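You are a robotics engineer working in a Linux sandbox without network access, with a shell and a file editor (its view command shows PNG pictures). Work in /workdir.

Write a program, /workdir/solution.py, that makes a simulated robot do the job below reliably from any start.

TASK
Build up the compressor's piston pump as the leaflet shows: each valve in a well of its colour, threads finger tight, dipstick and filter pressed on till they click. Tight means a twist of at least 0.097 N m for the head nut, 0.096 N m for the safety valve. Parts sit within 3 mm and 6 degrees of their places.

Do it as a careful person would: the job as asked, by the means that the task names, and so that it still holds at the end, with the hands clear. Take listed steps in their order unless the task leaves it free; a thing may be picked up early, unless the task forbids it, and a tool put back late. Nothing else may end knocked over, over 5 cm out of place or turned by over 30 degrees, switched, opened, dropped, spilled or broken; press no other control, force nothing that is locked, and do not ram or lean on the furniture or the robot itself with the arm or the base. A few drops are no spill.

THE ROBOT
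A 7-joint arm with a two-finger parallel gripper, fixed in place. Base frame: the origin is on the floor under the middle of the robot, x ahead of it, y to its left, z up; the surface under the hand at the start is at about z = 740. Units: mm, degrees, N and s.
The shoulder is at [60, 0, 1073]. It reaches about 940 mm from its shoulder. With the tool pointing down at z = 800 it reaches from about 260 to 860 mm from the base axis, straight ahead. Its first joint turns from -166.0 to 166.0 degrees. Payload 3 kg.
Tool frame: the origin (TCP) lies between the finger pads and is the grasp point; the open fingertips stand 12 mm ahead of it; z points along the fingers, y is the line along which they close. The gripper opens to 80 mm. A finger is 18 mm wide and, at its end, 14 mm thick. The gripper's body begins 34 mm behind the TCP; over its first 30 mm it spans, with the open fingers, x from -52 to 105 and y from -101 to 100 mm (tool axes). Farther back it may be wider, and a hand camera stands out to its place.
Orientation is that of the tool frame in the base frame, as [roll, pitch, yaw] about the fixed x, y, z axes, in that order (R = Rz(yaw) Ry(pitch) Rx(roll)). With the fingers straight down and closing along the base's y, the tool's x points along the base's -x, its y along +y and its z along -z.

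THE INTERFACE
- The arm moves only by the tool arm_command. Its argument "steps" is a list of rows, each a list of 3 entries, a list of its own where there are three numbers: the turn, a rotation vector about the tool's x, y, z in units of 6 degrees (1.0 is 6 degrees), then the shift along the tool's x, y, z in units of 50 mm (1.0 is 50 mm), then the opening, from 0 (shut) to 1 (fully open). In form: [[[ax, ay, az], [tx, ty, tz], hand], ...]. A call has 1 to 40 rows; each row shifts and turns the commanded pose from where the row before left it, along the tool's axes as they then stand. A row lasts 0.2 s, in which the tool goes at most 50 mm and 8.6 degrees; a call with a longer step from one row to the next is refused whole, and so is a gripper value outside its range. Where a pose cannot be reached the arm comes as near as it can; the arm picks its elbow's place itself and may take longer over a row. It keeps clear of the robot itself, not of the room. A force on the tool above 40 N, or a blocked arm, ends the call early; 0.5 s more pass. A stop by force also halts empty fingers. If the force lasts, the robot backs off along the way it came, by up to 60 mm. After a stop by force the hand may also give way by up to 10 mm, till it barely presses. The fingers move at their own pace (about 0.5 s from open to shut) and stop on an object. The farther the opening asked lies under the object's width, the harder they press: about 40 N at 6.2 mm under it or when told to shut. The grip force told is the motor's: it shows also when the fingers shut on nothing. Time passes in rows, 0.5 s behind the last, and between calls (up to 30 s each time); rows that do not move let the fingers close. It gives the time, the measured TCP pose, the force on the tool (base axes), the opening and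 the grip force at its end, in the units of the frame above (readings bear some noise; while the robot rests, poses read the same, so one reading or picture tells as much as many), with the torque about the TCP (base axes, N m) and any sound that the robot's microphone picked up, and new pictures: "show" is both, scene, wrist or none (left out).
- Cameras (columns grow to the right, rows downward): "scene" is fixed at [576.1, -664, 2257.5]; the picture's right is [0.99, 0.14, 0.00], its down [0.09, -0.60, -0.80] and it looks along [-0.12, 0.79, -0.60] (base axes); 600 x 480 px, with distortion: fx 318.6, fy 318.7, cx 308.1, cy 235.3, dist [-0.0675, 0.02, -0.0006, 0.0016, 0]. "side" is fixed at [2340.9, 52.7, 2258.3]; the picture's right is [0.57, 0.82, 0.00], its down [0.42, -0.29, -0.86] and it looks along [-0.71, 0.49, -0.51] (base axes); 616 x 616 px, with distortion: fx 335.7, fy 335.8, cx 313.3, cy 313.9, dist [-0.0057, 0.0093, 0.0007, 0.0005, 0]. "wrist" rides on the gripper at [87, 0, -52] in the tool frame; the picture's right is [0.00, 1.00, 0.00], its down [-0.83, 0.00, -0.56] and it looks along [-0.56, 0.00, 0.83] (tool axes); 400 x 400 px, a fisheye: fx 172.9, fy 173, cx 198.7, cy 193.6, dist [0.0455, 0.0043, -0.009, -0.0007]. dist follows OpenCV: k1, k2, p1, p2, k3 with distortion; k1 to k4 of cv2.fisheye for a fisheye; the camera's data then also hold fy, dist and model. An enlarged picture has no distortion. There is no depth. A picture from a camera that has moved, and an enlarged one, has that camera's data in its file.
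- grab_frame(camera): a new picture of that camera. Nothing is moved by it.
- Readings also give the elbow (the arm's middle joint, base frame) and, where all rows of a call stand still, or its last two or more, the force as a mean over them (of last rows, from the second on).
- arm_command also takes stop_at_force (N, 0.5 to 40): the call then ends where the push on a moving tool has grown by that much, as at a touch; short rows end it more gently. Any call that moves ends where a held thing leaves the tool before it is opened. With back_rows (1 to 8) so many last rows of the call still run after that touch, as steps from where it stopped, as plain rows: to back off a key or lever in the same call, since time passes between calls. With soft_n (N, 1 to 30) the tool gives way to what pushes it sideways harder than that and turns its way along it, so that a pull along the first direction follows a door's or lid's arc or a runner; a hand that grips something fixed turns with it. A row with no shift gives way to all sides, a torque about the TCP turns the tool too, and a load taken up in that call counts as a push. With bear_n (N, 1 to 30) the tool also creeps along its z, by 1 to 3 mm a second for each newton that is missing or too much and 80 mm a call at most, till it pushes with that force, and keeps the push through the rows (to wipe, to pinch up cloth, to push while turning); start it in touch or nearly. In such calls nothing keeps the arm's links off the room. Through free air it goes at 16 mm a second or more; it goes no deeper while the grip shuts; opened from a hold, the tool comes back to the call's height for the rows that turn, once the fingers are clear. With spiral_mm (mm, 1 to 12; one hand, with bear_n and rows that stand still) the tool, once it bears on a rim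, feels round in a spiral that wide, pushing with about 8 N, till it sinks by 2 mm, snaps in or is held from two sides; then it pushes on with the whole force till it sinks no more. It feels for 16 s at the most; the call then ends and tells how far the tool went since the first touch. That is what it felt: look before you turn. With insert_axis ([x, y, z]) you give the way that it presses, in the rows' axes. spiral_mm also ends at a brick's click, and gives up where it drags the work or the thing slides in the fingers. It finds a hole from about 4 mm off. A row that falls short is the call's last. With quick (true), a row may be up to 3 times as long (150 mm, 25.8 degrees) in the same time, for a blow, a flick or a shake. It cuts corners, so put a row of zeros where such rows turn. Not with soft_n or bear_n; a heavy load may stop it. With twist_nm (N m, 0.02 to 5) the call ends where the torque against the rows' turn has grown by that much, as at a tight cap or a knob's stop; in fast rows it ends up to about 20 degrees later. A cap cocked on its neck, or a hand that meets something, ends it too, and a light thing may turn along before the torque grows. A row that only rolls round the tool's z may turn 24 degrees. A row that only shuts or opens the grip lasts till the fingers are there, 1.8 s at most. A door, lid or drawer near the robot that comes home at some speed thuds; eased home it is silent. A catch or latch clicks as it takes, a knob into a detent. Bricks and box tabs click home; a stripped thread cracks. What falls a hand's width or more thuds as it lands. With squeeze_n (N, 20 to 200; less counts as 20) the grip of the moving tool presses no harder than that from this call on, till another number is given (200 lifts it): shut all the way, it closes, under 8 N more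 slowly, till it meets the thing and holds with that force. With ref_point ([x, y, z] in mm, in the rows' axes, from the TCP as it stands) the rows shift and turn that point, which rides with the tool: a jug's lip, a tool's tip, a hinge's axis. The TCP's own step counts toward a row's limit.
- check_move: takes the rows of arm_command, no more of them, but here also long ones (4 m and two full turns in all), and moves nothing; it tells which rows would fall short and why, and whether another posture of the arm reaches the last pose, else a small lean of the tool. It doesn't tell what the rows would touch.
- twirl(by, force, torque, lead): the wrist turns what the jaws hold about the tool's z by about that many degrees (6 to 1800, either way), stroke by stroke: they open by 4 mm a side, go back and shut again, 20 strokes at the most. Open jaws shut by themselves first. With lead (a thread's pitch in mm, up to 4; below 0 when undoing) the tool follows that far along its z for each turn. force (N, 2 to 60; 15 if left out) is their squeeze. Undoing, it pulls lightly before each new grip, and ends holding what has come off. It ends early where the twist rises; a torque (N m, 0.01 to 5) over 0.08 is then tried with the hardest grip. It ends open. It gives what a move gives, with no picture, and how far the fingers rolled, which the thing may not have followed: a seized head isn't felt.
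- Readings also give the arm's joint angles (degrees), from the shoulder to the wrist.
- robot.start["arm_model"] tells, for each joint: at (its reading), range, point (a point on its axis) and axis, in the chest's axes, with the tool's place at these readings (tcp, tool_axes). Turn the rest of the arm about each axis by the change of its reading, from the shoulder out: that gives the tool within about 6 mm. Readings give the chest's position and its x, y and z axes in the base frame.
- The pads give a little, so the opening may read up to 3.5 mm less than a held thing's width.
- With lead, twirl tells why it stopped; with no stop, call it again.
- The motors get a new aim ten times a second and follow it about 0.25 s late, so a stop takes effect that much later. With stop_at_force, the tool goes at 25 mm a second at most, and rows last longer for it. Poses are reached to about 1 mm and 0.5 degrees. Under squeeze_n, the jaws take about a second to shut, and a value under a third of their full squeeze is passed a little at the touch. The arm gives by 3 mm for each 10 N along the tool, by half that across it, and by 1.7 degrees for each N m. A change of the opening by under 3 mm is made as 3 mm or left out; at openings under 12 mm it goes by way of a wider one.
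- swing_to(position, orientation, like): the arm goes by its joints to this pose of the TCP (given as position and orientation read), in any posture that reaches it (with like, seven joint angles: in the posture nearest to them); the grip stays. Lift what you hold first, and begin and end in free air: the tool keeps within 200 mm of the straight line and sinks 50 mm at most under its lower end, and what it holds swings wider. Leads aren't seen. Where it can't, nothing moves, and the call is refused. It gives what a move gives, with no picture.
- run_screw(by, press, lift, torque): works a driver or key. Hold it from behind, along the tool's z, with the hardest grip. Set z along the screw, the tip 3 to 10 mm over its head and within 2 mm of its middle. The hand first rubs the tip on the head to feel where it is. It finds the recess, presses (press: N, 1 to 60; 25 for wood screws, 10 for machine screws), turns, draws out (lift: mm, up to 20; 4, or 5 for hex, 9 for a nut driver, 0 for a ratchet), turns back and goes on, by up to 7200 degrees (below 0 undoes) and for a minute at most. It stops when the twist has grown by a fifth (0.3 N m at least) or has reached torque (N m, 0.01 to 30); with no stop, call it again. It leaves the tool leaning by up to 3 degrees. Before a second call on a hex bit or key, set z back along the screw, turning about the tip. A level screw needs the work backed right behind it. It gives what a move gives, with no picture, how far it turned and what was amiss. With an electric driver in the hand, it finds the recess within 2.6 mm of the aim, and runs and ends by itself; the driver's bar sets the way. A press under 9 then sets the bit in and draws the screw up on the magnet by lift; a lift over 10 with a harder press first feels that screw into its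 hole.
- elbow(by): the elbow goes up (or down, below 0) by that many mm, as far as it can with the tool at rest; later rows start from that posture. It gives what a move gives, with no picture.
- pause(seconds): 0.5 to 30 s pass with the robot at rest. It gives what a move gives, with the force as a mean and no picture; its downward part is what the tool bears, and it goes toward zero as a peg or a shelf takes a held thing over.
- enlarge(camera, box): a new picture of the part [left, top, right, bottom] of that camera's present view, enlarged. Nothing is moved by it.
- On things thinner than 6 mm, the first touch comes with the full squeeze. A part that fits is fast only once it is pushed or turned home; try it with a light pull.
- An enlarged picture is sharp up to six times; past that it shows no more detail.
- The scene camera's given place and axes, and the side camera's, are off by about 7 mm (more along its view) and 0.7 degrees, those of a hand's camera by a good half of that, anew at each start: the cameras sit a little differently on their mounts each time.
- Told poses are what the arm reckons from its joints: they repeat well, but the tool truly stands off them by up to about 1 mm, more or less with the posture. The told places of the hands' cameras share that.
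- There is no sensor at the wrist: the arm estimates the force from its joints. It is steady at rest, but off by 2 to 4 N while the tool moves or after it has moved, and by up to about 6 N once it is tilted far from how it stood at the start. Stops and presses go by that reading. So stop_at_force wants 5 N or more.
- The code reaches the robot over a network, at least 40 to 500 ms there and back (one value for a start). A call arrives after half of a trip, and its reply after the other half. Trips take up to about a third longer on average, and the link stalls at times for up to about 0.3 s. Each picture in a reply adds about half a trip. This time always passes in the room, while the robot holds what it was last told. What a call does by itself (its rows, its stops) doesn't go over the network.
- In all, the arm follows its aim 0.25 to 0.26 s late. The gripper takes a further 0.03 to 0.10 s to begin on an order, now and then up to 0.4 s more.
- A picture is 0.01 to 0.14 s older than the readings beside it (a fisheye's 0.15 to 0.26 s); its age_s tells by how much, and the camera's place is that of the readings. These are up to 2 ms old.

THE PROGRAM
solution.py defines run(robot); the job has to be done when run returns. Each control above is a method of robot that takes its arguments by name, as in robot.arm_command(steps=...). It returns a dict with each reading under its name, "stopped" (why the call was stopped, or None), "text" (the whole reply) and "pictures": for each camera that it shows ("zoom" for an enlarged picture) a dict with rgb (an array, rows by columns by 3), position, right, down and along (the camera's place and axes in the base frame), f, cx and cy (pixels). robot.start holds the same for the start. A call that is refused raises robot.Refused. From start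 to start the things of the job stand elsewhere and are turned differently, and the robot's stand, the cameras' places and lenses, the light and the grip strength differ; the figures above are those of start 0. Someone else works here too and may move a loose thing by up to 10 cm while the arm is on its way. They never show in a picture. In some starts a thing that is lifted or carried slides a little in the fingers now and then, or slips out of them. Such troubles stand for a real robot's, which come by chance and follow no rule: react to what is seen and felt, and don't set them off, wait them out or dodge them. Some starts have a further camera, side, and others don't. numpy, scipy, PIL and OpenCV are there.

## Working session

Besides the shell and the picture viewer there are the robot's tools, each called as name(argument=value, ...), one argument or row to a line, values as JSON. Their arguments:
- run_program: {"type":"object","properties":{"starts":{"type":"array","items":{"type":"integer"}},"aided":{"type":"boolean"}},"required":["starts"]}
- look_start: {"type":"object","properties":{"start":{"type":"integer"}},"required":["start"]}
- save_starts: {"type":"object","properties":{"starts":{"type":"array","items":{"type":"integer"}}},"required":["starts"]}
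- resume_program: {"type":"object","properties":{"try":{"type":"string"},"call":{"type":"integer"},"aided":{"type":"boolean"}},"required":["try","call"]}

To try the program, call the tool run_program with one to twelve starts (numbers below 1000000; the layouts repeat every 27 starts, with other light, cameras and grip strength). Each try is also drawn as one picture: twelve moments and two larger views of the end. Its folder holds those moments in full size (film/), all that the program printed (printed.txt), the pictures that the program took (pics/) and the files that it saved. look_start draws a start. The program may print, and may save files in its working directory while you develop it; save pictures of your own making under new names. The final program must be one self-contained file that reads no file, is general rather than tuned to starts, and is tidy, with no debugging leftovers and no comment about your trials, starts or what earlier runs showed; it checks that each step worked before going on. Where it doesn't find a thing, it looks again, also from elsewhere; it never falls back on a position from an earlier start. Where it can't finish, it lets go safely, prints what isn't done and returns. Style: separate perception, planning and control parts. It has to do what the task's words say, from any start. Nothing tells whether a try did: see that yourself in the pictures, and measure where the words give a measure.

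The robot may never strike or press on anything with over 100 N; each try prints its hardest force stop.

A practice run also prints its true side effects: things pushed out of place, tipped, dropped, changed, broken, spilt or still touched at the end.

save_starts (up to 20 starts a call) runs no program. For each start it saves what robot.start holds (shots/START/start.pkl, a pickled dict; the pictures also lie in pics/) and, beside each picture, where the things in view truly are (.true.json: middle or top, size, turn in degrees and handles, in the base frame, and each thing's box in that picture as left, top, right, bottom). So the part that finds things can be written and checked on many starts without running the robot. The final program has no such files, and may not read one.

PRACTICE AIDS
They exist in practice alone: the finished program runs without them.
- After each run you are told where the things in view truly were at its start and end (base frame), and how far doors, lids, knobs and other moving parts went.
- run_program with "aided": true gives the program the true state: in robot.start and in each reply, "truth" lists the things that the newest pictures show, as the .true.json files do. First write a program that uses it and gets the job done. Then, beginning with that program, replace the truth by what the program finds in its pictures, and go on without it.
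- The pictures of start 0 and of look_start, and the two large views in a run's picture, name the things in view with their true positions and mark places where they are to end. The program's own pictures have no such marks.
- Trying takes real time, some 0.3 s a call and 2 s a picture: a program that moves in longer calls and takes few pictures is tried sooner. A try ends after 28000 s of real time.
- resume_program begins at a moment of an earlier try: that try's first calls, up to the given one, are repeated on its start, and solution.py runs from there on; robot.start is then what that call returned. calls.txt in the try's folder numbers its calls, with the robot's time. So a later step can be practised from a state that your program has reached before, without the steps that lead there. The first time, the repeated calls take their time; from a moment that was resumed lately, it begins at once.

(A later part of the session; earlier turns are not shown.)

View /workdir/view/g253b.png

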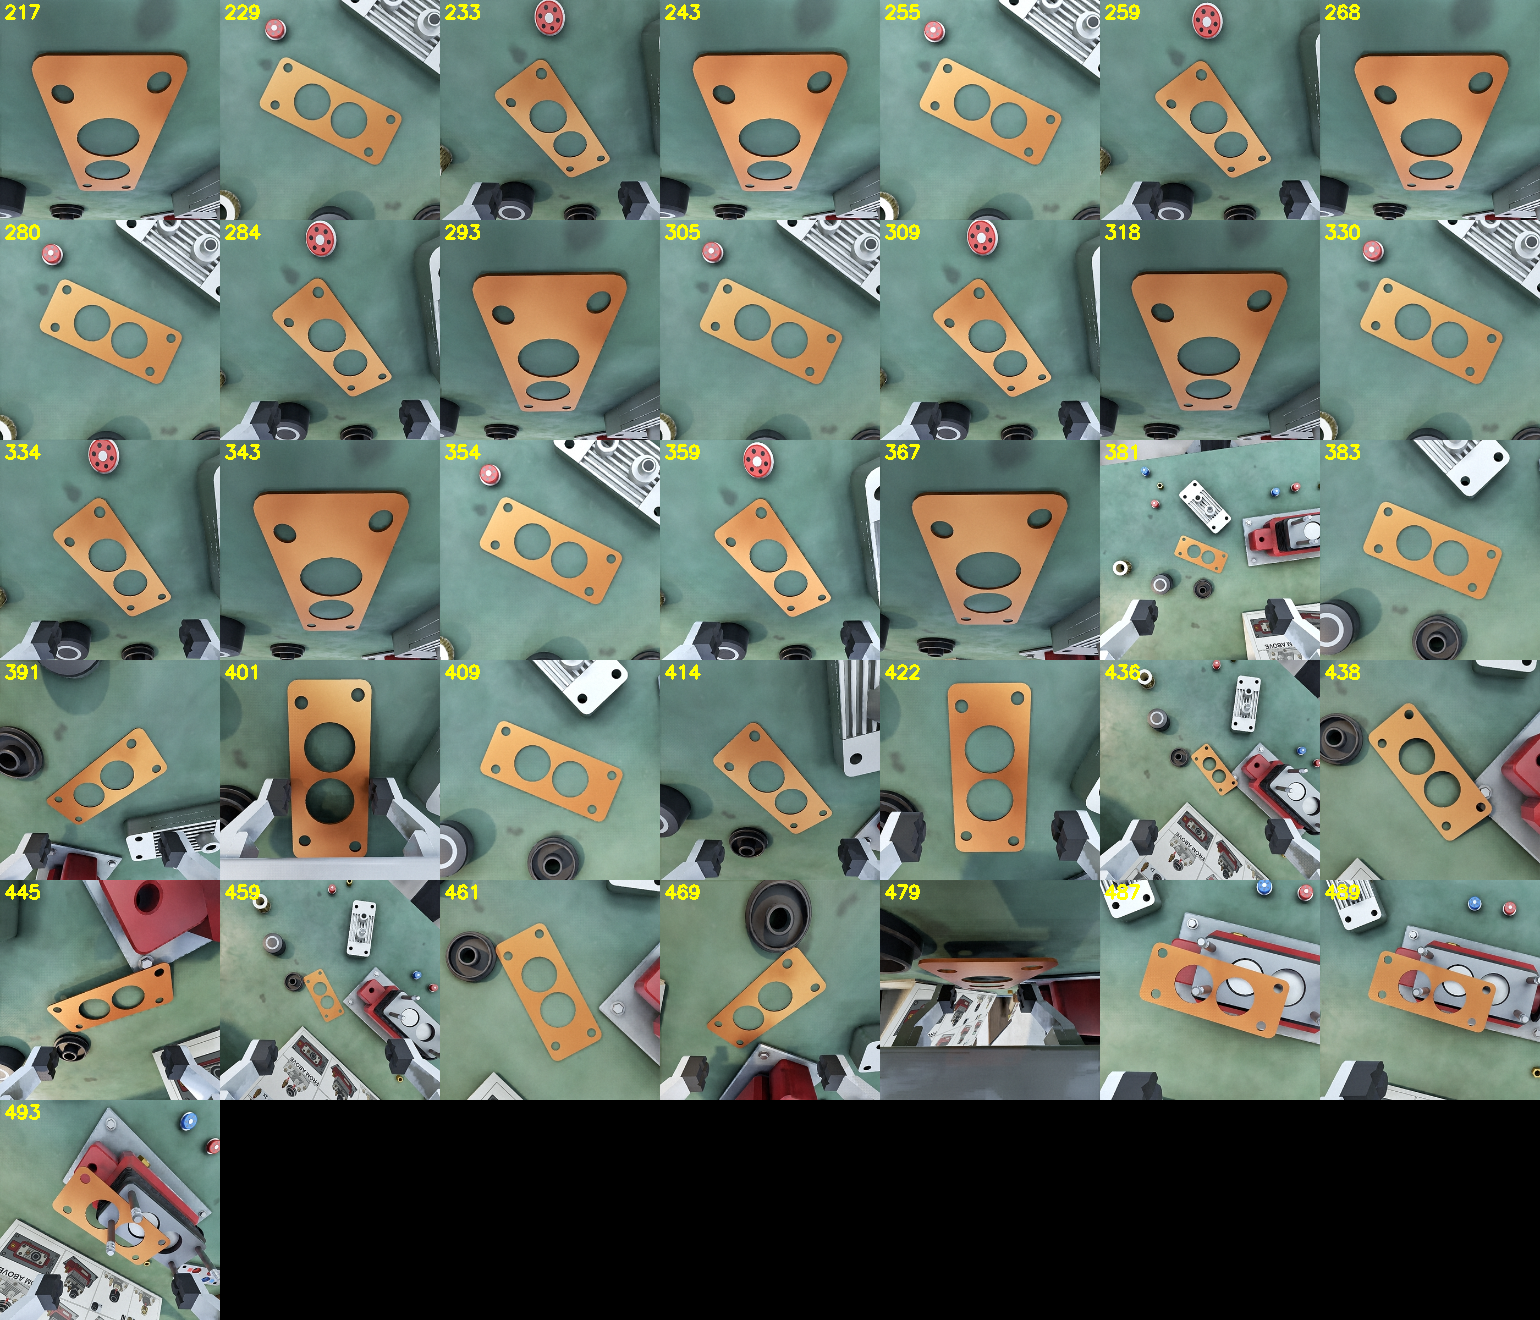

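```bash
cd /workdir; ls -t dev | head -30; for f in dev/mkstate.py dev/state.py dev/xbase.py dev/xg.py dev/dg.sh dev/lg.py; do echo "--- $f"; head -c 3500 $f; done
```

```text
xi.py
plan3.py
wr.py
clk.py
tw3.py
tw2.pkl
tw2.py
tw.py
lib.py
nb.py
xh.py
nw.py
plan.py
hm.py
chk.py
probe.py
ms.py
cv.py
xg.py
wrapper.py
fp2.py
fp.py
sv2.py
sv.py
final.sh
ags.py
drops.py
cmp.py
fs.py
ov.py
--- dev/mkstate.py
"mkstate.py RUN: embeds calibration of a run in dev/state.py"
from lib import *
import pickle
P,log=runpics(sys.argv[1])
cal=[dict(e['tags'])['cal'] for e in log if 'cal' in dict(e.get('tags',[]))][0]
lens=log[0]['reply']['pictures']['wrist']
tm=[p.tool.inverse()@told(log[p.n]['reply']['pictures']['zoom']) for p in P[15:17]]
T=[]
for e in log:
    for o in e.get('reply',{}).get('truth') or []:
        T=[t for t in T if t['name']!=o['name'] or (o['name'] in('head nut','intake valve','delivery valve') and np.linalg.norm(np.subtract(t['centre'],o['centre']))>8)]+[o]
S=dict(cal=cal,lens={k:lens[k] for k in('f','cx','cy','dist')},tm=(tm[0].p,tm[0].R),truth=T)
def L(o):
    if isinstance(o,dict): return {k:L(v) for k,v in o.items()}
    if isinstance(o,(list,tuple)): return [L(v) for v in o]
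    return o.tolist() if hasattr(o,'tolist') else o
open('/workdir/dev/state.py','w').write('STATE='+repr(L(S))+'\n')
for t in T:
    if t['centre'][2]<800: print(t['name'],np.round(t['centre']),t['yaw'])
--- dev/state.py
STATE={'cal': {'mount': [[83.49769542911014, -3.3208073583275004, -46.09396345235135], [[0.002378374074958995, -0.825375683632461, -0.5645788910373905], [0.9999887162930232, -0.00035866319749194115, 0.004736944937832749], [-0.004112252836688963, -0.5645837867216527, 0.82536551729985]]], 'pump': [[494.5480365880688, 495.7609110259223, 852.0071719478805], [[0.7062860731797787, 0.7079265377369945, 0.0], [-0.7079265377369944, 0.7062860731797787, 0.0], [0.0, 0.0, 1.0]]]}, 'lens': {'f': 172.9, 'cx': 198.7, 'cy': 193.6, 'dist': [0.0455, 0.0043, -0.009, -0.0007]}, 'tm': [[86.32148936941485, 0.10824865832580599, -52.808543156409655], [[0.00016867485221291412, -0.8259992681856021, -0.563671163450504], [0.9999999116742951, 0.000356320542769861, -0.000222905974971606], [0.00038496778710524107, -0.5636710760652183, 0.8259992553309489]]], 'truth': [{'name': 'head nut', 'centre': [435.0, 303.0, 745.0], 'size': [15.0, 13.0, 10.0], 'yaw': 20.0, 'tilt': 0, 'foot_top_z': [740.0, 750.0]}, {'name': 'intake valve', 'centre': [664.0, 323.0, 748.0], 'size': [20.0, 20.0, 15.0], 'yaw': -16.0, 'tilt': 0, 'foot_top_z': [740.0, 755.0]}, {'name': 'intake valve', 'centre': [664.0, 322.0, 778.0], 'size': [20.0, 20.0, 15.0], 'yaw': -16.0, 'tilt': 0, 'foot_top_z': [770.0, 785.0]}, {'name': 'intake valve', 'centre': [518.0, 491.0, 914.0], 'size': [20.0, 20.0, 15.0], 'yaw': -74.0, 'tilt': 1, 'foot_top_z': [906.0, 922.0]}, {'name': 'intake valve', 'centre': [518.0, 491.0, 894.0], 'size': [20.0, 20.0, 15.0], 'yaw': -74.0, 'tilt': 1, 'foot_top_z': [886.0, 901.0]}, {'name': 'intake valve', 'centre':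 [763.0, 190.0, 748.0], 'size': [20.0, 20.0, 15.0], 'yaw': -151.0, 'tilt': 0, 'foot_top_z': [740.0, 755.0]}, {'name': 'intake valve', 'centre': [763.0, 190.0, 778.0], 'size': [20.0, 20.0, 15.0], 'yaw': -151.0, 'tilt': 0, 'foot_top_z': [770.0, 785.0]}, {'name': 'intake valve', 'centre': [489.0, 518.0, 914.0], 'size': [20.0, 20.0, 15.0], 'yaw': -131.0, 'tilt': 1, 'foot_top_z': [907.0, 922.0]}, {'name': 'intake valve', 'centre': [489.0, 518.0, 893.0], 'size': [20.0, 20.0, 15.0], 'yaw': -131.0, 'tilt': 1, 'foot_top_z': [885.0, 900.0]}, {'name': 'intake valve', 'centre': [490.0, 518.0, 875.0], 'size': [20.0, 20.0, 15.0], 'yaw': -132.0, 'tilt': 1, 'foot_top_z': [867.0, 882.0]}, {'name': 'delivery valve', 'centre': [483.0, 334.0, 748.0], 'size': [20.0, 20.0, 15.0], 'yaw': 142.0, 'tilt': 0, 'foot_top_z': [740.0, 755.0]}, {'name': 'delivery valve', 'centre': [483.0, 334.0, 778.0], 'size': [20.0, 20.0, 15.0], 'yaw': 142.0, 'tilt': 0, 'foot_top_z': [770.0, 785.0]}, {'name': 'delivery valve', 'centre': [499.0, 472.0, 915.0], 'size': [20.0, 20.0, 15.0], 'yaw': 140.0, 'tilt': 2, 'foot_top_z': [907.0, 923.0]}, {'name': 'delivery valve', 'centre': [499.0, 472.0, 894.0], 'size': [20.0, 20.0, 15.0], 'yaw': 140.0, 'tilt': 2, 'foot_top_z': [886.0, 902.0]}, {'name': 'delivery valve', 'centre': [500.0, 472.0, 882.0], 'size': [20.0, 20.0, 15.0], 'yaw': 139.0, 'tilt': 1, 'foot_top_z': [874.0, 890.0]}, {'name': 'delivery valve', 'centre': [623.0, 570.0, 748.0], 'size': [20.0, 20.0, 15.0], 'yaw': -125.0, 'tilt': 0, 'foot_top_z': [740.0, 755.0]}, {'name': 'delivery valve', 'centre': [624.0, 571.0, 777.0], 'size': [20.0, 20.0, 15.0], 'yaw': -125.0, 'tilt': 0, 'foot_top_z': [770.0, 785.0]}, {'name': 'delivery valve', 'centre': [471.0, 501.0, 914.0], 'size': [20.0, 20.0, 15.0], 'yaw': 161.0, 'tilt':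 1, 'foot_top_z': [906.0, 922.0]}, {'name': 'delivery valve', 'centre': [471.0, 501.0, 893.0], 'size': [20.0, 20.0--- dev/xbase.py

KN={'copper gasket':COPPER_KIND,'head gasket':MINT_KIND,'valve plate':PLATE_KIND,'cylinder head':HEAD_KIND,'intake valve':VALVE_KINDS['blue'],'delivery valve':VALVE_KINDS['red'],'head nut':NUT_KIND,'safety valve':SAFETY_KIND,'pump dipstick':DIPSTICK_KIND,'filter base':BASE_KIND,'pleated element':ELEMENT_KIND,'filter cover':COVER_KIND,'drilled block':BLOCK_KIND,'leaflet':LEAFLET_KIND}
NK={v:k for k,v in KN.items()}
def setup(robot):
    "a job with the scene from the table"
    J=Job(robot); T=robot.start['truth']
    lay=max(TABLE,key=lambda s:sum(any(n==t['name'] and np.hypot(v[0]-t['centre'][0],v[1]-t['centre'][1])<4 for n,v in TABLE[s][1]) for t in T))
    (x,y,yaw),things=TABLE[lay]; pose=Pose.level((x,y,852),yaw); sc=J.scene
    p=J.scout.overlook(pose.p); J.eye.mount=rough_mount(J.eye.zoom(Scout.FINGERS))[0]; p.camera=p.tool@J.eye.mount; tag('fingers')
    pose=locate(Body(PUMP,pose),[p],(8,8,3,0,0,3))[0]
    if not J.scout.measure_pump(pose): diag('PUMP FAILED'); sc.pump=Body(PUMP,pose); sc.fixtures.append(sc.pump)
    for n,v in things:
        if n=='leaflet' and abs(wrap(v[5]-yaw))>20: continue
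        sc.add(Thing(KN[n].shape,Pose(v[:3],turn(v[3:])),KN[n]))
    sc.is_bare=lambda pts:(lambda q:((abs(q[...,0])<540)&(q[...,1]>-190)&(q[...,1]<200)).all(1))(sc.pump.pose.inverse()@pts)
    J.rng=np.random.default_rng(int(sum(robot.start['pictures']['wrist']['rgb'][100:110,200,0].astype(int))))
    diag('layout',lay); return J
def truth_of(kind,near):
    T=[t for t in TAP.last_truth if t['name']==NK[kind]]
    return min(T,key=lambda t:np.linalg.norm(np.subtract(t['centre'],near)[:2]),default=None)
def tshort(t): return t and (t['centre'],t['yaw'],t['tilt'])
--- dev/xg.py


# ---- dev experiment: parts are let go at random points of the carry ----
_XP={"safety valve":1,"dipstick":.5,"filter base":.4,"filter cover":.4,"filter element":.4}; _XSEED=5; _xs=dict(rng=None,step=None,n0=0,done=False)
def _true_of(kind,near):
    T=[t for t in getattr(TAP,'last_truth',None) or [] if t['name'].split()[-1]==kind.name.split()[-1]]
    return min(T,key=lambda t:np.linalg.norm(t['centre']-near),default=None)
_carry=Hand.carry
def _xcarry(s,target):
    rng=_xs['rng']
    if _xs['done'] or target.p[2]<800 or rng.random()>_XP.get(s.part.kind.name,0):
        _xs['done']|=target.p[2]>=800; return _carry(s,target)
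    _xs['done']=True; arm=s.arm
    way=s.planner.carrying(arm.aim,target@s.held.inverse(),s.part,s.held,s.grasp.width)
    if way is None: return _carry(s,target)
    rows=rows_through(arm.aim,way[1:],0,20,8.5); k=int(len(rows)*rng.random()**1.2); rows=rows[:k+3]
    for row in rows[k:]: row[2]=min(80,s.grasp.width+7)/80
    arm.send(rows); arm.aim=arm.pose; diag('INJECT',s.part.kind.name,'row',k,'height %.0f'%(arm.pose.p[2]-740))
    raise Lost('injected')
Hand.carry=_xcarry
_persist=Job.persist
def _xpersist(s,step,action):
    if _xs['rng'] is None: _xs['rng']=np.random.default_rng([_XSEED,int(abs(s.scene.pump.pose.p[0])*1000)])
    _xs.update(n0=TAP.n,done=False)
    def limited(step):
        if TAP.n-_xs['n0']>420: raise Unfinished('too many calls')
        return action(step)
    _persist(s,step,limited); diag('STEP',step.kind.name,TAP.n-_xs['n0'],'calls')
Job.persist=_xpersist
_ti=Scout.take_in
def _take_in(s,fit,thing,view):
    if thing is not None and thing.kind in s.scene.strayed: tag('studied',kind=thing.kind.name,fit=fit,pose=(thing.pose.p,thing.pose.R))
    _ti(s,fit,thing,view)
Scout.take_in=_take_in
_seating=Planner.seating
_seat=Job.seat
def _xseat(s,step,target):
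    h=s.hand; g=target@h.held.inverse(); diag('    SEAT tool z',g.R[:,2].round(2),'twist %.0f'%twist_of(g),'held vs planned %.0f'%h.held.angle_to(h.grasp.pose.inverse()))
    return _seat(s,step,target)
Job.seat=_xseat
--- dev/dg.sh
#!/bin/bash
# dg.sh RUN.START from to : diag lines between call numbers
r=${1%.*}; s=${1#*.}; awk -v a=${2:-0} -v b=${3:-99999} '{n=substr($1,2)+0} n>=a&&n<=b' /workdir/runs/${r}_start$s/diag.txt | cut -c1-${W:-170}
--- dev/lg.py
"lg.py run a b : calls"
from lib import *
def lg(r,a,b):
    log=rawlog(r)
    for n in range(a,min(b+1,len(log))):
        e=log[n]; R=e.get('reply')
        if R is None: print(n,e['name'],'REFUSED',e['refused'][:100]); continue
        if 'position' not in R: print(n,e['name']); continue
        print(n,e['name'][:5],len(e['args'].get('steps',[])),f"{R['clock']:.1f}",R['position'],np.round(R['orientation']).astype(int),np.round(R['ft_force']).astype(int),R['ft_torque'][2],'op',R['opening'],R['finger_force'],R.get('heard') or '',(R['stopped'] or '')[:50])
    return log
if __name__=='__main__': lg(sys.argv[1],int(sys.argv[2]),int(sys.argv[3]))
```

```bash
cd /workdir; grep -l "gasket" runs/0[4-6]*/printed.txt | while read f; do echo "== $f"; grep -i "gasket" $f | grep -v "^Not done" | sort | uniq -c | head -6; done 2>/dev/null | cut -c1-140 | head -120
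```

```text
== runs/040_start11/printed.txt
      4 The head gasket: it slipped out of the fingers.
== runs/040_start13/printed.txt
      2 The head gasket: it slipped out of the fingers.
== runs/040_start14/printed.txt
== runs/040_start6/printed.txt
      1 Stopped: no copper gasket was found.
== runs/040_start8/printed.txt
== runs/041_start19/printed.txt
      1 The head gasket: it slipped out of the fingers.
== runs/042_start11/printed.txt
== runs/042_start17/printed.txt
== runs/042_start20/printed.txt
== runs/042_start26/printed.txt
== runs/042_start5/printed.txt
== runs/042_start8/printed.txt
== runs/043_start10/printed.txt
      1 The copper gasket: injected.
== runs/043_start13/printed.txt
      1 The copper gasket: injected.
== runs/043_start14/printed.txt
      1 The copper gasket: injected.
      1 The head gasket: injected.
== runs/043_start17/printed.txt
      1 The copper gasket: injected.
      1 The head gasket: injected.
== runs/043_start20/printed.txt
      1 The copper gasket: injected.
== runs/043_start24/printed.txt
      1 The copper gasket: injected.
      1 The copper gasket: it slipped out of the fingers.
== runs/043_start3/printed.txt
      1 The copper gasket: injected.
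      5 The copper gasket: the fingers did not get it.
== runs/043_start6/printed.txt
      1 The head gasket: injected.
== runs/043_start8/printed.txt
      1 The head gasket: it slipped out of the fingers.
== runs/045_start27/printed.txt
      1 The head gasket: injected.
== runs/045_start28/printed.txt
      1 The head gasket: injected.
      1 The head gasket: it does not go into its seat.
== runs/045_start31/printed.txt
      1 The head gasket: injected.
== runs/045_start32/printed.txt
      1 The copper gasket: injected.
== runs/045_start36/printed.txt
      1 The copper gasket: injected.
== runs/045_start38/printed.txt
      1 The copper gasket: injected.
      1 The copper gasket: it slipped out of the fingers.
      1 The head gasket: injected.
== runs/045_start39/printed.txt
      1 The copper gasket: injected.
== runs/045_start43/printed.txt
      1 The copper gasket: injected.
== runs/045_start45/printed.txt
      1 The copper gasket: injected.
== runs/045_start46/printed.txt
== runs/045_start69/printed.txt
      1 The copper gasket: injected.
      1 The head gasket: injected.
== runs/046_start33/printed.txt
      1 The copper gasket: injected.
== runs/046_start34/printed.txt
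      1 The copper gasket: injected.
      1 The head gasket: injected.
      1 The head gasket: it slipped out of the fingers.
== runs/046_start35/printed.txt
      1 The copper gasket: injected.
== runs/046_start37/printed.txt
== runs/046_start41/printed.txt
      1 The head gasket: injected.
== runs/046_start44/printed.txt
      1 The copper gasket: injected.
      3 The copper gasket: it slipped out of the fingers.
== runs/046_start47/printed.txt
      1 The copper gasket: injected.
      1 The head gasket: injected.
== runs/046_start48/printed.txt
== runs/046_start49/printed.txt
== runs/046_start50/printed.txt
      1 The copper gasket: injected.
      1 The copper gasket: it slipped out of the fingers.
== runs/046_start52/printed.txt
      1 The copper gasket: injected.
== runs/049_start41/printed.txt
      1 The head gasket: injected.
== runs/049_start50/printed.txt
      1 The head gasket: it slipped out of the fingers.
== runs/049_start51/printed.txt
      1 The copper gasket: injected.
      3 The copper gasket: it slipped out of the fingers.
== runs/049_start53/printed.txt
      1 The head gasket: injected.
== runs/049_start55/printed.txt
      1 The copper gasket: injected.
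      1 The head gasket: injected.
== runs/049_start58/printed.txt
      1 The copper gasket: injected.
      1 The head gasket: injected.
== runs/049_start59/printed.txt
      1 The copper gasket: injected.
      1 The copper gasket: it is not where it was.
      1 The head gasket: injected.
      1 The head gasket: it slipped out of the fingers.
== runs/049_start60/printed.txt
      1 The copper gasket: injected.
      1 The head gasket: injected.
== runs/049_start62/printed.txt
      1 The copper gasket: injected.
      1 The head gasket: injected.
== runs/049_start63/printed.txt
      1 The copper gasket: injected.
      5 The copper gasket: it slipped out of the fingers.
      1 The head gasket: injected.
== runs/051_start200/printed.txt
      3 The copper gasket: it slipped out of the fingers.
== runs/052_start213/printed.txt
```

```bash
cd /workdir; cat dev/lib.py | head -60; grep -H -A4 -E "GASKET (direct|MOVE).*floor 0.0" runs/*/diag.txt | sed 's#runs/##; s#/diag.txt##' | cut -c1-150 | grep -E "GASKET|!!|took|held" | head -150
```

```text
"offline helpers: the program's code plus old logs as Pictures"
import sys,glob,pickle
sys.path.insert(0,'/workdir/dev')
import tools
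from tools import loadrun,mont,R_of
import numpy as np
np.set_printoptions(precision=2,suppress=True,linewidth=200)
tag=lambda *a,**k:None
for f in sorted(glob.glob('/workdir/src/*.py')): exec(compile(open(f).read(),f,'exec'))
_th=np.arctan2(.5626,.8267)
NOM=Pose([86.45,0,-52.7],np.array([[0,1,0],[-np.cos(_th),0,-np.sin(_th)],[-np.sin(_th),0,np.cos(_th)]]).T)
def told(p):
    R=np.array([p['right'],p['down'],p['along']]).T; u,_,v=np.linalg.svd(R); return Pose(p['position'],u@v)
def old(p,mount=NOM,opening=None,nom=NOM):
    q=Picture(p,told(p)@nom.inverse(),mount,p.get('opening',80) if opening is None else opening); q.tag=p.get('tag'); return q
def show(pic,bodies=(),k=2,others=(),col=(255,0,255)):
    im=cv2.resize(pic.rgb,None,fx=k,fy=k,interpolation=cv2.INTER_CUBIC)
    for b in bodies:
        s=Sight(pic,b,[o for o in list(bodies)+list(others) if o is not b])
        for u,v in pic.project(b.pose@s.edges[:,:3]):
            cv2.circle(im,(int(round((u+.5)*k-.5)),int(round((v+.5)*k-.5))),1,col,-1)
    return im
def rect(pic,pose,w,h,res):
    xs=(np.arange(int(w/res))+.5)*res-w/2; ys=h/2-(np.arange(int(h/res))+.5)*res
    a,b=np.meshgrid(xs,ys); uv=pic.project(pose@np.stack([a,b,0*a],-1)).astype(np.float32)
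    return cv2.remap(pic.rgb,uv[...,0],uv[...,1],cv2.INTER_CUBIC)
def fitshape(build,x0,pose,pics,spread=(9,9,0,0,0,0),others=(),fixed=(),reaches=(1.5,1,.7,.5,.5,.4),sag=.4):
    "build(**params)->Shape; fits params, pose and a small shift of each picture"
    names=[k for k in x0 if k not in fixed]; x={k:v+(0 if k in fixed else .00137*(i+1)**1.3) for i,(k,v) in enumerate(x0.items())}; free=np.flatnonzero(spread)
    sags=np.zeros((len(pics),3)); nf=len(free); nn=len(names)
    for reach in reaches:
        sh=build(**x); J=[];E=[]
        for n,p in enumerate(pics):
            ps=pose.shifted(sags[n])
            eye=ps.inverse()@p.camera.p; all_=sh.edges_from(eye); mask=p.shows(ps@all_[:,:3],[Body(sh,ps),*others])
            S=Sight(p,Body(sh,ps),others); pl=p.camera.inverse()@ps
            if len(S.edges)<5: continue
            S.search(pl,reach); e=S.errors(pl); cols=np.zeros((len(e),nf+nn+sags.size))
            for c,i in enumerate(free): cols[:,c]=(S.errors(pl.nudged(np.eye(6)[i]*1e-3))-e)/1e-3
            for i in range(3): cols[:,nf+nn+3*n+i]=(S.errors(p.camera.inverse()@ps.shifted(np.eye(3)[i]*1e-3))-e)/1e-3
            for c,k in enumerate(names):
                for h in(1e-5,-1e-5):
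                    ed=build(**{**x,k:x[k]+h}).edges_from(eye)
                    if len(ed)==len(mask): break
                S.edges=ed[mask]; cols[:,nf+c]=(S.errors(pl)-e)/h
            J.append(cols); E.append(e)
        J=np.vstack(J);E=np.concatenate(E); d=np.zeros(J.shape[1])
        pr=np.r_[np.full(nf+nn,.5),np.full(sags.size,9/sag**2)]; cur=np.r_[np.zeros(nf+nn),sags.ravel()]
        for _ in range(8):
            w=1/(1+((E+J@d)/max(.6,reach))**2); H=(J.T*w)@J+np.diag(pr); d=-np.linalg.solve(H,(J.T*w)@E+pr*cur)
        st=np.zeros(6); st[free]=d[:nf]; pose=pose.nudged(st); sags+=d[nf+nn:].reshape(-1,3)
        for k,v in zip(names,d[nf:]): x[k]+=v
    sd=np.sqrt(np.diag(np.linalg.inv(H)))[nf:]
    print('pose',pose.p,round(pose.yaw,2),'med',round(float(np.median(abs(E))),2),'sag',abs(sags).max(0),'\n   ',' '.join(f'{k}={x[k]:.2f}({s:.2f})' for k,s in zip(names,sd)))
    return build(**x),[pose.shifted(s) for s in sags]
def runpics(d,mount=None):
    "the run's enlarged pictures as Pictures, with tags"
    log=loadrun(rundir(d)); out=[]
    for n,e in enumerate(log):
        if 'pic' in e:
039_start1:[135 224s] COPPER GASKET direct r 370 lean 0 [0. 0. 7.] roll 0 skew 0 rake 0 floor 0.0 cpu 0
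039_start1-[144 242s]    !! take Lost('it slipped out of the fingers')
039_start1:[158 265s] COPPER GASKET direct r 366 lean 0 [0. 0. 7.] roll 0 skew 0 rake 0 floor 0.0 cpu 0
039_start1-[162 273s]    !! take Missing('it is not where it was')
039_start1:[175 295s] COPPER GASKET direct r 346 lean 0 [0. 0. 7.] roll 0 skew 0 rake 0 floor 0.0 cpu 0
039_start1-[183 314s]    !! take Lost('it slipped out of the fingers')
039_start1:[197 337s] COPPER GASKET direct r 341 lean 0 [0. 0. 7.] roll 0 skew 0 rake 0 floor 0.0 cpu 0
039_start1-[205 356s]    !! take Lost('it slipped out of the fingers')
039_start1:[219 379s] COPPER GASKET direct r 333 lean 0 [0. 0. 7.] roll 0 skew 0 rake 0 floor 0.0 cpu 0
039_start1-[227 398s]    !! take Lost('it slipped out of the fingers')
040_start11:[310 470s] HEAD GASKET direct r 493 lean 33 [-8.  0.  0.] roll 0 skew 0 rake 0 floor 0.0 cpu 0
040_start11-[321 490s]       held [  0.4   0.1 -15.3  -0.    0.2  -0.1] 1.00 lag [-0.7  0.7 -0.1] F [-0. -0. -0.] 
040_start11-[321 490s]     took ag 1.00 off [ 0.5  0.2 -0. ] op 55.0
040_start11-[322 493s]    !! carry Lost('it slipped out of the fingers')
040_start11:[336 514s] HEAD GASKET direct r 478 lean 33 [-8.  0.  0.] roll 0 skew 0 rake 0 floor 0.0 cpu 0
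040_start11-[347 535s]       held [ -0.9   0.1 -15.3   0.    0.5  -0.2] 1.00 lag [-0.   0.  -0.2] F [1. 0. 0.] 
040_start11-[347 535s]     took ag 1.00 off [ 0.4  0.4 -0. ] op 55.0
040_start11-[348 537s]    !! carry Lost('it slipped out of the fingers')
040_start11:[362 559s] HEAD GASKET direct r 473 lean 33 [-8.  0.  0.] roll 0 skew 0 rake 0 floor 0.0 cpu 0
040_start11-[373 579s]       held [ -0.2   0.1 -15.3  -0.1   0.3  -0.1] 1.00 lag [-0.3 -0.5  0.3] F [0. 1. 2.] 
040_start11-[373 579s]     took ag 1.00 off [ 0.3  0.4 -0. ] op 55.0
040_start13:[327 632s] HEAD GASKET direct r 509 lean 33 [0. 0. 0.] roll 0 skew 0 rake 0 floor 0.0 cpu 0
040_start13-[338 656s]       held [  0.5   0.2 -14.7  -0.1  -0.1  -0.3] 0.93 lag [ 0.4 -1.2 -0.4] F [-1. -2. -1.] 
040_start13-[338 656s]     took ag 0.93 off [-0.5 -0.1 -0. ] op 55.0
041_start19:[286 467s] HEAD GASKET direct r 422 lean 33 [-8.  0.  0.] roll 0 skew 0 rake 0 floor 0.0 cpu 0
041_start19-[296 487s]       held [ -0.1   0.2 -14.8  -0.    0.   -0.2] 0.84 lag [ 0.2 -0.4 -0.4] F [-1. -0. -3.] 
041_start19-[296 487s]     took ag 0.84 off [-0.2 -0.2  0. ] op 55.1
043_start14:[387 788s] HEAD GASKET MOVE r 630 lean 5 [-25.   0.   7.] w 56 roll 0 skew 0 rake 0 floor 0.0 cpu 1
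043_start14-[397 812s]       held [ 0.2  0.  -5.9  0.   0.1 -0.3] 0.96 lag [ 1.   0.  -0.1] F [ 0.  1. -1.] 
043_start14-[397 812s]     took ag 0.96 off [-0.2 -0.1  0. ] op 55.1
043_start14:[402 824s] HEAD GASKET direct r 695 lean 0 [0. 0. 0.] w 56 roll 0 skew 0 rake 0 floor 0.0 cpu 0
043_start14-[412 840s]       held [ -0.    0.1 -12.2   0.1  -0.6   0.2] 0.88 lag [-0.6 -0.6 -0. ] F [-0. -1. -1.] 
043_start14-[412 840s]     took ag 0.88 off [-0.1 -0.3 -0. ] op 55.1
043_start17:[105 167s] COPPER GASKET direct r 500 lean 20 [-8.  0.  0.] w 56 roll 0 skew 0 rake 0 floor 0.0 cpu 0
043_start17-[115 187s]       held [  0.4   0.  -14.6   0.3  -0.1  -0.2] 0.99 lag [0.2 0.5 0.8] F [ 3.  1. -1.] 
043_start17-[115 187s]     took ag 0.99 off [ 0.2 -0.2 -0. ] op 55.2
043_start24:[193 259s] COPPER GASKET direct r 465 lean 20 [-8.  0.  0.] w 56 roll 0 skew 0 rake 0 floor 0.0 cpu 0
043_start24-[203 279s]       held [  0.4   0.1 -16.1  -0.2   7.5  -0.1] 0.99 lag [ 0.5 -1.   0. ] F [-2. -1. -3.] 
043_start24-[203 279s]     took ag 0.99 off [-0.5 -0.1  0. ] op 55.4
043_start24-[204 281s]    !! carry Lost('it slipped out of the fingers')
043_start24:[218 303s] COPPER GASKET direct r 463 lean 20 [-8.  0.  0.] w 56 roll 0 skew 0 rake 0 floor 0.0 cpu 0
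043_start24-[228 323s]       held [ -0.1   0.1 -14.5  -0.2   0.6  -0.1] 0.99 lag [ 0.  -0.3  0.1] F [ 1. -3. -0.] 
043_start24-[228 323s]     took ag 0.99 off [ 0.  -0.2  0. ] op 55.4
043_start3:[118 169s] COPPER GASKET direct r 425 lean 33 [0. 0. 0.] w 56 roll 0 skew 0 rake 0 floor 0.0 cpu 0
043_start3-[126 191s]    !! take Missing('the fingers did not get it')
043_start3:[141 217s] COPPER GASKET direct r 425 lean 33 [0. 0. 0.] w 56 roll 0 skew 0 rake 0 floor 0.0 cpu 0
043_start3-[149 239s]    !! take Missing('the fingers did not get it')
043_start3:[164 266s] COPPER GASKET direct r 425 lean 33 [0. 0. 0.] w 56 roll 0 skew 0 rake 0 floor 0.0 cpu 0
043_start3-[172 288s]    !! take Missing('the fingers did not get it')
043_start3:[186 313s] COPPER GASKET direct r 425 lean 33 [0. 0. 0.] w 56 roll 0 skew 0 rake 0 floor 0.0 cpu 0
043_start3-[194 335s]    !! take Missing('the fingers did not get it')
043_start3:[431 825s] COPPER GASKET direct r 425 lean 33 [0. 0. 0.] w 56 roll 0 skew 0 rake 0 floor 0.0 cpu 0
043_start3-[438 849s]    !! take Missing('the fingers did not get it')
043_start6:[407 712s] HEAD GASKET MOVE r 567 lean 30 [-50.   0.   7.] w 56 roll 0 skew 0 rake 0 floor 0.0 cpu 3
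043_start6-[417 736s]       held [ 0.2 -0.  -7.3 -0.  -0.1  0.2] 1.00 lag [-0.5 -0.7  0.1] F [ 0.  2. -1.] 
043_start6-[417 736s]     took ag 1.00 off [-0.  0.  0.] op 55.2
043_start6:[423 757s] HEAD GASKET direct r 695 lean 33 [0. 0. 0.] w 56 roll 0 skew 0 rake 0 floor 0.0 cpu 0
043_start6-[433 775s]       held [  1.2  -0.4 -14.7  -0.1  -1.2   0.2] 0.89 lag [ 0.3 -0.9  0.2] F [-1. -0.  2.] 
043_start6-[433 775s]     took ag 0.89 off [-0.4 -0.4 -0. ] op 55.2
043_start8:[356 616s] HEAD GASKET direct r 416 lean 33 [-8.  0.  0.] w 56 roll 0 skew 0 rake 0 floor 0.0 cpu 0
043_start8-[366 637s]       held [  0.9   0.1 -15.1  -0.1  -0.   -0.4] 0.98 lag [-0.   0.8  0. ] F [-2. -2. -2.] 
043_start8-[366 637s]     took ag 0.98 off [-0.  0.  0.] op 55.0
045_start27:[539 919s] HEAD GASKET direct r 414 lean 33 [-8.  0.  0.] w 56 roll 0 skew 0 rake 0 floor 0.0 cpu 0
045_start27-[549 939s]       held [ -0.    0.1 -15.2   0.1  -0.1  -0.3] 0.99 lag [ 0.5  1.  -0.2] F [ 2.  0. -1.] 
045_start27-[549 939s]     took ag 0.99 off [ 0.2 -0.2  0. ] op 55.1
045_start28:[526 1038s] HEAD GASKET direct r 402 lean 33 [0. 0. 0.] w 56 roll 0 skew 0 rake 0 floor 0.0 cpu 0
045_start28-[536 1058s]       held [ -0.3   0.1 -14.7  -0.   -0.1  -0.2] 0.81 lag [0.3 0.2 0. ] F [ 1. -1.  1.] 
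045_start28-[536 1058s]     took ag 0.81 off [ 0.3 -0.4  0. ] op 55.0
045_start28:[598 1158s] HEAD GASKET direct r 693 lean 33 [-8.  0.  0.] w 56 roll 0 skew 0 rake 0 floor 0.0 cpu 0
045_start28-[608 1181s]       held [  0.7   0.1 -15.   -0.2   0.   -0.3] 0.98 lag [0.4 0.6 0. ] F [ 1. -1. -0.] 
045_start28-[608 1181s]     took ag 0.98 off [-0.3  0.   0. ] op 55.1
045_start32:[110 180s] COPPER GASKET direct r 408 lean 0 [8. 0. 0.] w 56 roll 0 skew 0 rake 0 floor 0.0 cpu 0
045_start32-[120 200s]       held [ -0.2   0.1 -12.1   0.   -0.3   0.2] 0.95 lag [0.1 0.4 0.4] F [ 2.  0. -5.] 
045_start32-[120 200s]     took ag 0.95 off [-0.2 -0.   0. ] op 55.7
045_start38:[111 160s] COPPER GASKET direct r 462 lean 33 [0. 0. 0.] w 56 roll 0 skew 0 rake 0 floor 0.0 cpu 0
045_start38-[121 183s]       held [ -0.2   0.3 -14.7   0.1  -0.5  -0.2] 0.88 lag [ 1.3 -0.6  0.2] F [-0. -2. -0.] 
045_start38-[121 183s]     took ag 0.88 off [-1.   0.1  0. ] op 55.4
045_start38:[606 1209s] HEAD GASKET MOVE r 468 lean 45 [-50.   0.   7.] w 56 roll 0 skew 0 rake 0 floor 0.0 cpu 2
045_start38-[616 1233s]       held [-0.9  0.1 -7.9  0.3 -0.5 -0.1] 1.00 lag [-0.5  0.8  0.3] F [-2.  1. -2.] 
045_start38-[616 1233s]     took ag 1.00 off [ 0.1 -0.2  0. ] op 55.1
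045_start38:[622 1258s] HEAD GASKET direct r 695 lean 33 [8. 0. 0.] w 56 roll 0 skew 0 rake 0 floor 0.0 cpu 0
045_start38-[632 1280s]       held [  0.4  -0.2 -14.9   0.    0.5  -0.2] 0.99 lag [1.2 0.5 0.3] F [-0.  0.  0.] 
045_start38-[632 1280s]     took ag 0.99 off [ 1.  -0.5 -0. ] op 55.1
045_start39:[171 283s] COPPER GASKET MOVE r 518 lean 0 [-50.   0.   7.] w 56 roll 0 skew 0 rake 0 floor 0.0 cpu 1
045_start39-[181 305s]       held [ 0.5 -0.1 -5.9 -0.1  1.  -0.2] 0.95 lag [ 0.7 -0.9  0.2] F [ 2.  0. -1.] 
045_start39-[181 305s]     took ag 0.95 off [-0.1 -0.1  0. ] op 55.6
045_start39:[187 327s] COPPER GASKET direct r 695 lean 0 [0. 0. 0.] w 56 roll 0 skew 0 rake 0 floor 0.0 cpu 0
045_start39-[197 344s]       held [ -0.6   0.1 -12.2  -0.   -1.   -0.1] 0.96 lag [-0.9 -0.6 -0.2] F [ 2.  0. -1.] 
045_start39-[197 344s]     took ag 0.96 off [-2.2 -0.7 -0. ] op 55.8
046_start34:[107 149s] COPPER GASKET direct r 379 lean 0 [0. 0. 0.] w 56 roll 0 skew 0 rake 0 floor 0.0 cpu 0
046_start34-[117 170s]       held [  0.3   0.1 -12.2   0.1  -0.1   0.1] 0.91 lag [-0.1 -0.   0.3] F [-2.  1. -1.] 
046_start34-[117 170s]     took ag 0.91 off [-0.3 -0.1  0. ] op 55.8
046_start34:[525 1011s] HEAD GASKET direct r 378 lean 33 [-8.  0.  0.] w 56 roll 15 skew 0 rake 0 floor 0.0 cpu 0
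046_start34-[533 1032s]    !! take Lost('it slipped out of the fingers')
046_start34:[568 1110s] HEAD GASKET direct r 380 lean 33 [-8.  0.  0.] w 56 roll 0 skew 0 rake 0 floor 0.0 cpu 0
046_start34-[578 1132s]       held [  0.3   0.1 -15.3   0.4  -0.1  -0.4] 1.00 lag [-0.7  0.5  0.1] F [ 2.  2. -0.] 
046_start34-[578 1132s]     took ag 1.00 off [0.4 0.  0. ] op 55.0
046_start41:[450 890s] HEAD GASKET direct r 686 lean 33 [-8.  0.  0.] w 56 roll 0 skew 0 rake 0 floor 0.0 cpu 0
046_start41-[460 911s]       held [ -0.2   0.1 -15.   -0.   -0.2  -0.1] 0.95 lag [ 0.  -0.2  0.5] F [ 2. -2. -2.] 
046_start41-[460 911s]     took ag 0.95 off [ 0.3 -0.1  0. ] op 55.0
046_start44:[107 164s] COPPER GASKET MOVE r 495 lean 33 [8. 0. 0.] w 56 roll -15 skew 0 rake 0 floor 0.0 cpu 1
046_start44-[116 186s]    !! take Lost('it slipped out of the fingers')
046_start44:[150 254s] COPPER GASKET direct r 463 lean 33 [0. 0. 0.] w 56 roll -10 skew 0 rake 0 floor 0.0 cpu 0
046_start44-[159 278s]    !! take Lost('it slipped out of the fingers')
046_start44:[173 301s] COPPER GASKET direct r 460 lean 33 [0. 0. 0.] w 56 roll 0 skew 0 rake 0 floor 0.0 cpu 0
046_start44-[183 321s]       held [  0.6   0.3 -14.6   0.   -0.    0.1] 0.90 lag [ 1.   0.6 -0.4] F [-1.  1. -1.] 
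046_start44-[183 321s]     took ag 0.90 off [-0.4 -0.2  0. ] op 55.5
046_start50:[149 239s] COPPER GASKET direct r 433 lean 33 [0. 0. 0.] w 56 roll 0 skew 0 rake 0 floor 0.0 cpu 0
046_start50-[159 260s]       held [  1.2   0.2 -14.7   0.   -0.5  -0.1] 0.96 lag [ 0.3 -0.7 -0.2] F [-1. -0. -2.] 
046_start50-[159 260s]     took ag 0.96 off [-1.2  0.2  0. ] op 55.7
049_start41:[535 1058s] HEAD GASKET direct r 645 lean 33 [-8.  0.  0.] w 56 roll 0 skew 0 rake 0 floor 0.0 cpu 0
049_start41-[545 1080s]       held [  0.5   0.2 -15.1  -0.3   0.3   0.3] 0.99 lag [ 0.  -0.3  0. ] F [ 2. -1. -2.] 
049_start41-[545 1080s]     took ag 0.99 off [-0.  -0.1 -0. ] op 55.0
049_start51:[131 190s] COPPER GASKET direct r 452 lean 33 [-8.  0.  0.] w 56 roll 0 skew 0 rake 0 floor 0.0 cpu 0
049_start51-[140 211s]    !! take Lost('it slipped out of the fingers')
049_start51:[154 234s] COPPER GASKET direct r 455 lean 33 [-8.  0.  0.] w 56 roll 0 skew 0 rake 0 floor 0.0 cpu 0
049_start51-[164 255s]       held [  0.1   0.1 -14.6   0.   -0.2   0.2] 0.88 lag [ 0.9 -0.5  0.1] F [-0. -0. -2.] 
049_start51-[164 255s]     took ag 0.88 off [-0.8  0.1  0. ] op 55.6
049_start53:[380 750s] HEAD GASKET direct r 739 lean 0 [0. 0. 0.] w 56 roll 0 skew 0 rake 0 floor 0.0 cpu 0
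049_start53-[390 774s]       held [ -0.8   0.1 -12.4  -0.1   0.2  -0.3] 0.85 lag [ 0.5 -1.   0.3] F [-1.  0. -3.] 
049_start53-[390 774s]     took ag 0.85 off [-0.   0.1 -0. ] op 55.0
049_start55:[628 1266s] HEAD GASKET MOVE r 433 lean 15 [-50.   0.   7.] w 56 roll 0 skew 0 rake 0 floor 0.0 cpu 2
049_start55-[638 1290s]       held [-0.1 -0.4 -7.4  0.1  0.4 -0.5] 0.99 lag [-0.3 -0.2  0.2] F [-2.  0. -3.] 
049_start55-[638 1290s]     took ag 0.99 off [-0.2 -0.1  0. ] op 55.1
049_start55:[644 1305s] HEAD GASKET direct r 670 lean 33 [0. 0. 0.] w 56 roll 0 skew 0 rake 0 floor 0.0 cpu 0
049_start55-[654 1323s]       held [  0.2   0.1 -14.8  -0.1  -0.6  -0.4] 0.75 lag [ 0.4 -1.  -0.1] F [ 1. -1. -3.] 
049_start55-[654 1323s]     took ag 0.75 off [ 0.   1.4 -0. ] op 54.9
049_start59:[118 190s] COPPER GASKET direct r 342 lean 0 [0. 0. 0.] w 56 roll 0 skew 0 rake 0 floor 0.0 cpu 0
049_start59-[128 211s]       held [  0.2   0.  -12.   -0.1  -0.1  -0.3] 0.91 lag [ 0.3 -0.2  0.2] F [-1.  1. -1.] 
049_start59-[128 211s]     took ag 0.91 off [0.  0.3 0. ] op 55.8
049_start59:[662 1321s] HEAD GASKET direct r 686 lean 33 [-8.  0.  0.] w 56 roll 0 skew 0 rake 0 floor 0.0 cpu 0
049_start59-[672 1343s]       held [  1.1   0.1 -15.2   0.1   0.1  -0.1] 0.92 lag [-0.3 -0.3  0.1] F [ 0. -1. -1.] 
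049_start59-[672 1343s]     took ag 0.92 off [0.2 0.  0. ] op 55.1
049_start59-[674 1347s]    !! carry Lost('it slipped out of the fingers')
049_start59:[688 1370s] HEAD GASKET direct r 642 lean 33 [-8.  0.  0.] w 56 roll 5 skew 0 rake 0 floor 0.0 cpu 0
049_start59-[698 1392s]       held [  0.4  -0.1 -13.2  -2.6  -0.2  -1.1] 0.95 lag [-0.7  0.3  0.3] F [ 0.  0. -1.] 
049_start59-[698 1392s]     took ag 0.95 off [0.2 0.2 0. ] op 55.1
049_start60:[161 292s] COPPER GASKET MOVE r 582 lean 33 [0. 0. 0.] w 56 roll 0 skew 0 rake 0 floor 0.0 cpu 1
049_start60-[171 316s]       held [  0.1   0.2 -15.1   0.   -0.3  -0.1] 1.00 lag [ 0.4  0.6 -0.1] F [-1. -1. -1.] 
049_start60-[171 316s]     took ag 1.00 off [-0.1  0.1  0. ] op 55.4
049_start60:[178 338s] COPPER GASKET direct r 645 lean 33 [0. 0. 0.] w 56 roll 0 skew 0 rake 0 floor 0.0 cpu 0
049_start60-[188 356s]       held [ -0.7   0.2 -14.8  -0.    0.2  -0.1] 0.92 lag [-0.3 -0.8  0.2] F [-1.  1. -3.] 
049_start60-[188 356s]     took ag 0.92 off [-0.2 -0.   0. ] op 55.7
049_start62:[121 178s] COPPER GASKET MOVE r 476 lean 0 [-50.   0.   7.] w 56 roll 0 skew 0 rake 0 floor 0.0 cpu 2
049_start62-[131 202s]       held [ 0.  -0.2 -9.6 -0.3  5.  -0.2] 0.95 lag [ 0.  -0.3  0.6] F [ 1. -0. -2.] 
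049_start62-[131 202s]     took ag 0.95 off [-0.1 -0.   0. ] op 55.7
049_start62:[137 214s] COPPER GASKET direct r 470 lean 0 [-8.  0.  0.] w 56 roll 0 skew 0 rake 0 floor 0.0 cpu 0
049_start62-[147 235s]       held [  1.1  -0.  -12.1   0.2  -0.4   0.1] 0.92 lag [-0.  1.  0.] F [ 1. -0. -2.] 
049_start62-[147 235s]     took ag 0.92 off [ 0.3 -0.7 -0. ] op 55.7
049_start63:[132 239s] COPPER GASKET MOVE r 456 lean 40 [50.  0.  7.] w 56 roll 0 skew 0 rake 0 floor 0.0 cpu 2
```

```bash
cd /workdir; cat dev/xi.py | head -50; echo ------; sed -n '/development wrapper/q;p' runs/064_start249/solution.py | tail -40; head -5 runs/064_start249/calls.txt; sed -n 60,90p dev/lib.py
```

```text
# ---- dev experiment: the first press on each part is too weak ----
_press=Hand.press; _cut=set()
def _xpress(s):
    k=(s.part.kind.name,id(s))
    if k in _cut: return _press(s)
    _cut.add(k); s.HARDEST_PUSH=4; diag('WEAK PRESS',k[0])
    try: _press(s)
    finally: del s.HARDEST_PUSH
Hand.press=_xpress
------
def run(robot):
    s=robot.start
    print(s['text']); print([t for t in s.get('truth') or [] if 'dipstick' in t['name']])
1 3.5 s swing_to
2 3.8 s enlarge
3 4.2 s enlarge
4 7.0 s swing_to
5 7.2 s enlarge
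        if 'pic' in e:
            q=Picture(e['reply']['pictures']['zoom'],Pose(*e['pic']['tool']),mount or Pose(*e['pic']['mount']),min(e['pic']['opening'],79.9))
            q.tags=dict(e.get('tags',[])); q.n=n; q.truth=e['reply'].get('truth'); q.file=e['reply']['pictures']['zoom']['file']; out.append(q)
    return out,log
def rundir(d):
    import os
    if d.startswith('/'): return d
    if '.' in d: d=d.replace('.','_start')
    return f'/workdir/runs/{d}' if os.path.isdir(f'/workdir/runs/{d}') else glob.glob(f'/workdir/runs/{d}*')[0]
_LOGS={}
def rawlog(r):
    if r not in _LOGS:
        if len(_LOGS)>3: _LOGS.clear()
        import os
        d=rundir(r); log=_LOGS[r]=pickle.load(open(d+'/log.pkl','rb'))
        nums=sorted({int(os.path.basename(f).split('_')[0]) for f in glob.glob(d+'/pics/*.png')})
        for k,e in zip(nums,[e for e in log if 'reply' in e and e['reply'].get('pictures')]):
            for c,p in e['reply']['pictures'].items(): p['file']=f'{d}/pics/{k:03d}_{c}.png'
    return _LOGS[r]
def pic(r,n):
    "one picture: the first at or after call n"
    import os
    from PIL import Image
    log=rawlog(r); n=next(k for k in range(n,len(log)) if 'pic' in log[k]); e=log[n]; d=dict(e['reply']['pictures']['zoom'])
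    d['rgb']=np.array(Image.open(os.path.join(rundir(r),'pics',os.path.basename(d['file']))).convert('RGB'))
    q=Picture(d,Pose(*e['pic']['tool']),Pose(*e['pic']['mount']),min(e['pic']['opening'],79.9)); q.n=n; q.truth=e['reply'].get('truth'); q.tags=dict(e.get('tags',[])); return q
def colour_of(r):
    log=rawlog(r); first=next(k for k,e in enumerate(log) if any(t[0]=='pumpag' for t in e.get('tags',[])))
    return bench_colour([pic(r,n) for n in range(first) if 'pic' in log[n] and np.allclose(log[n]['args']['box'],Scout.WIDE)][-1])
```

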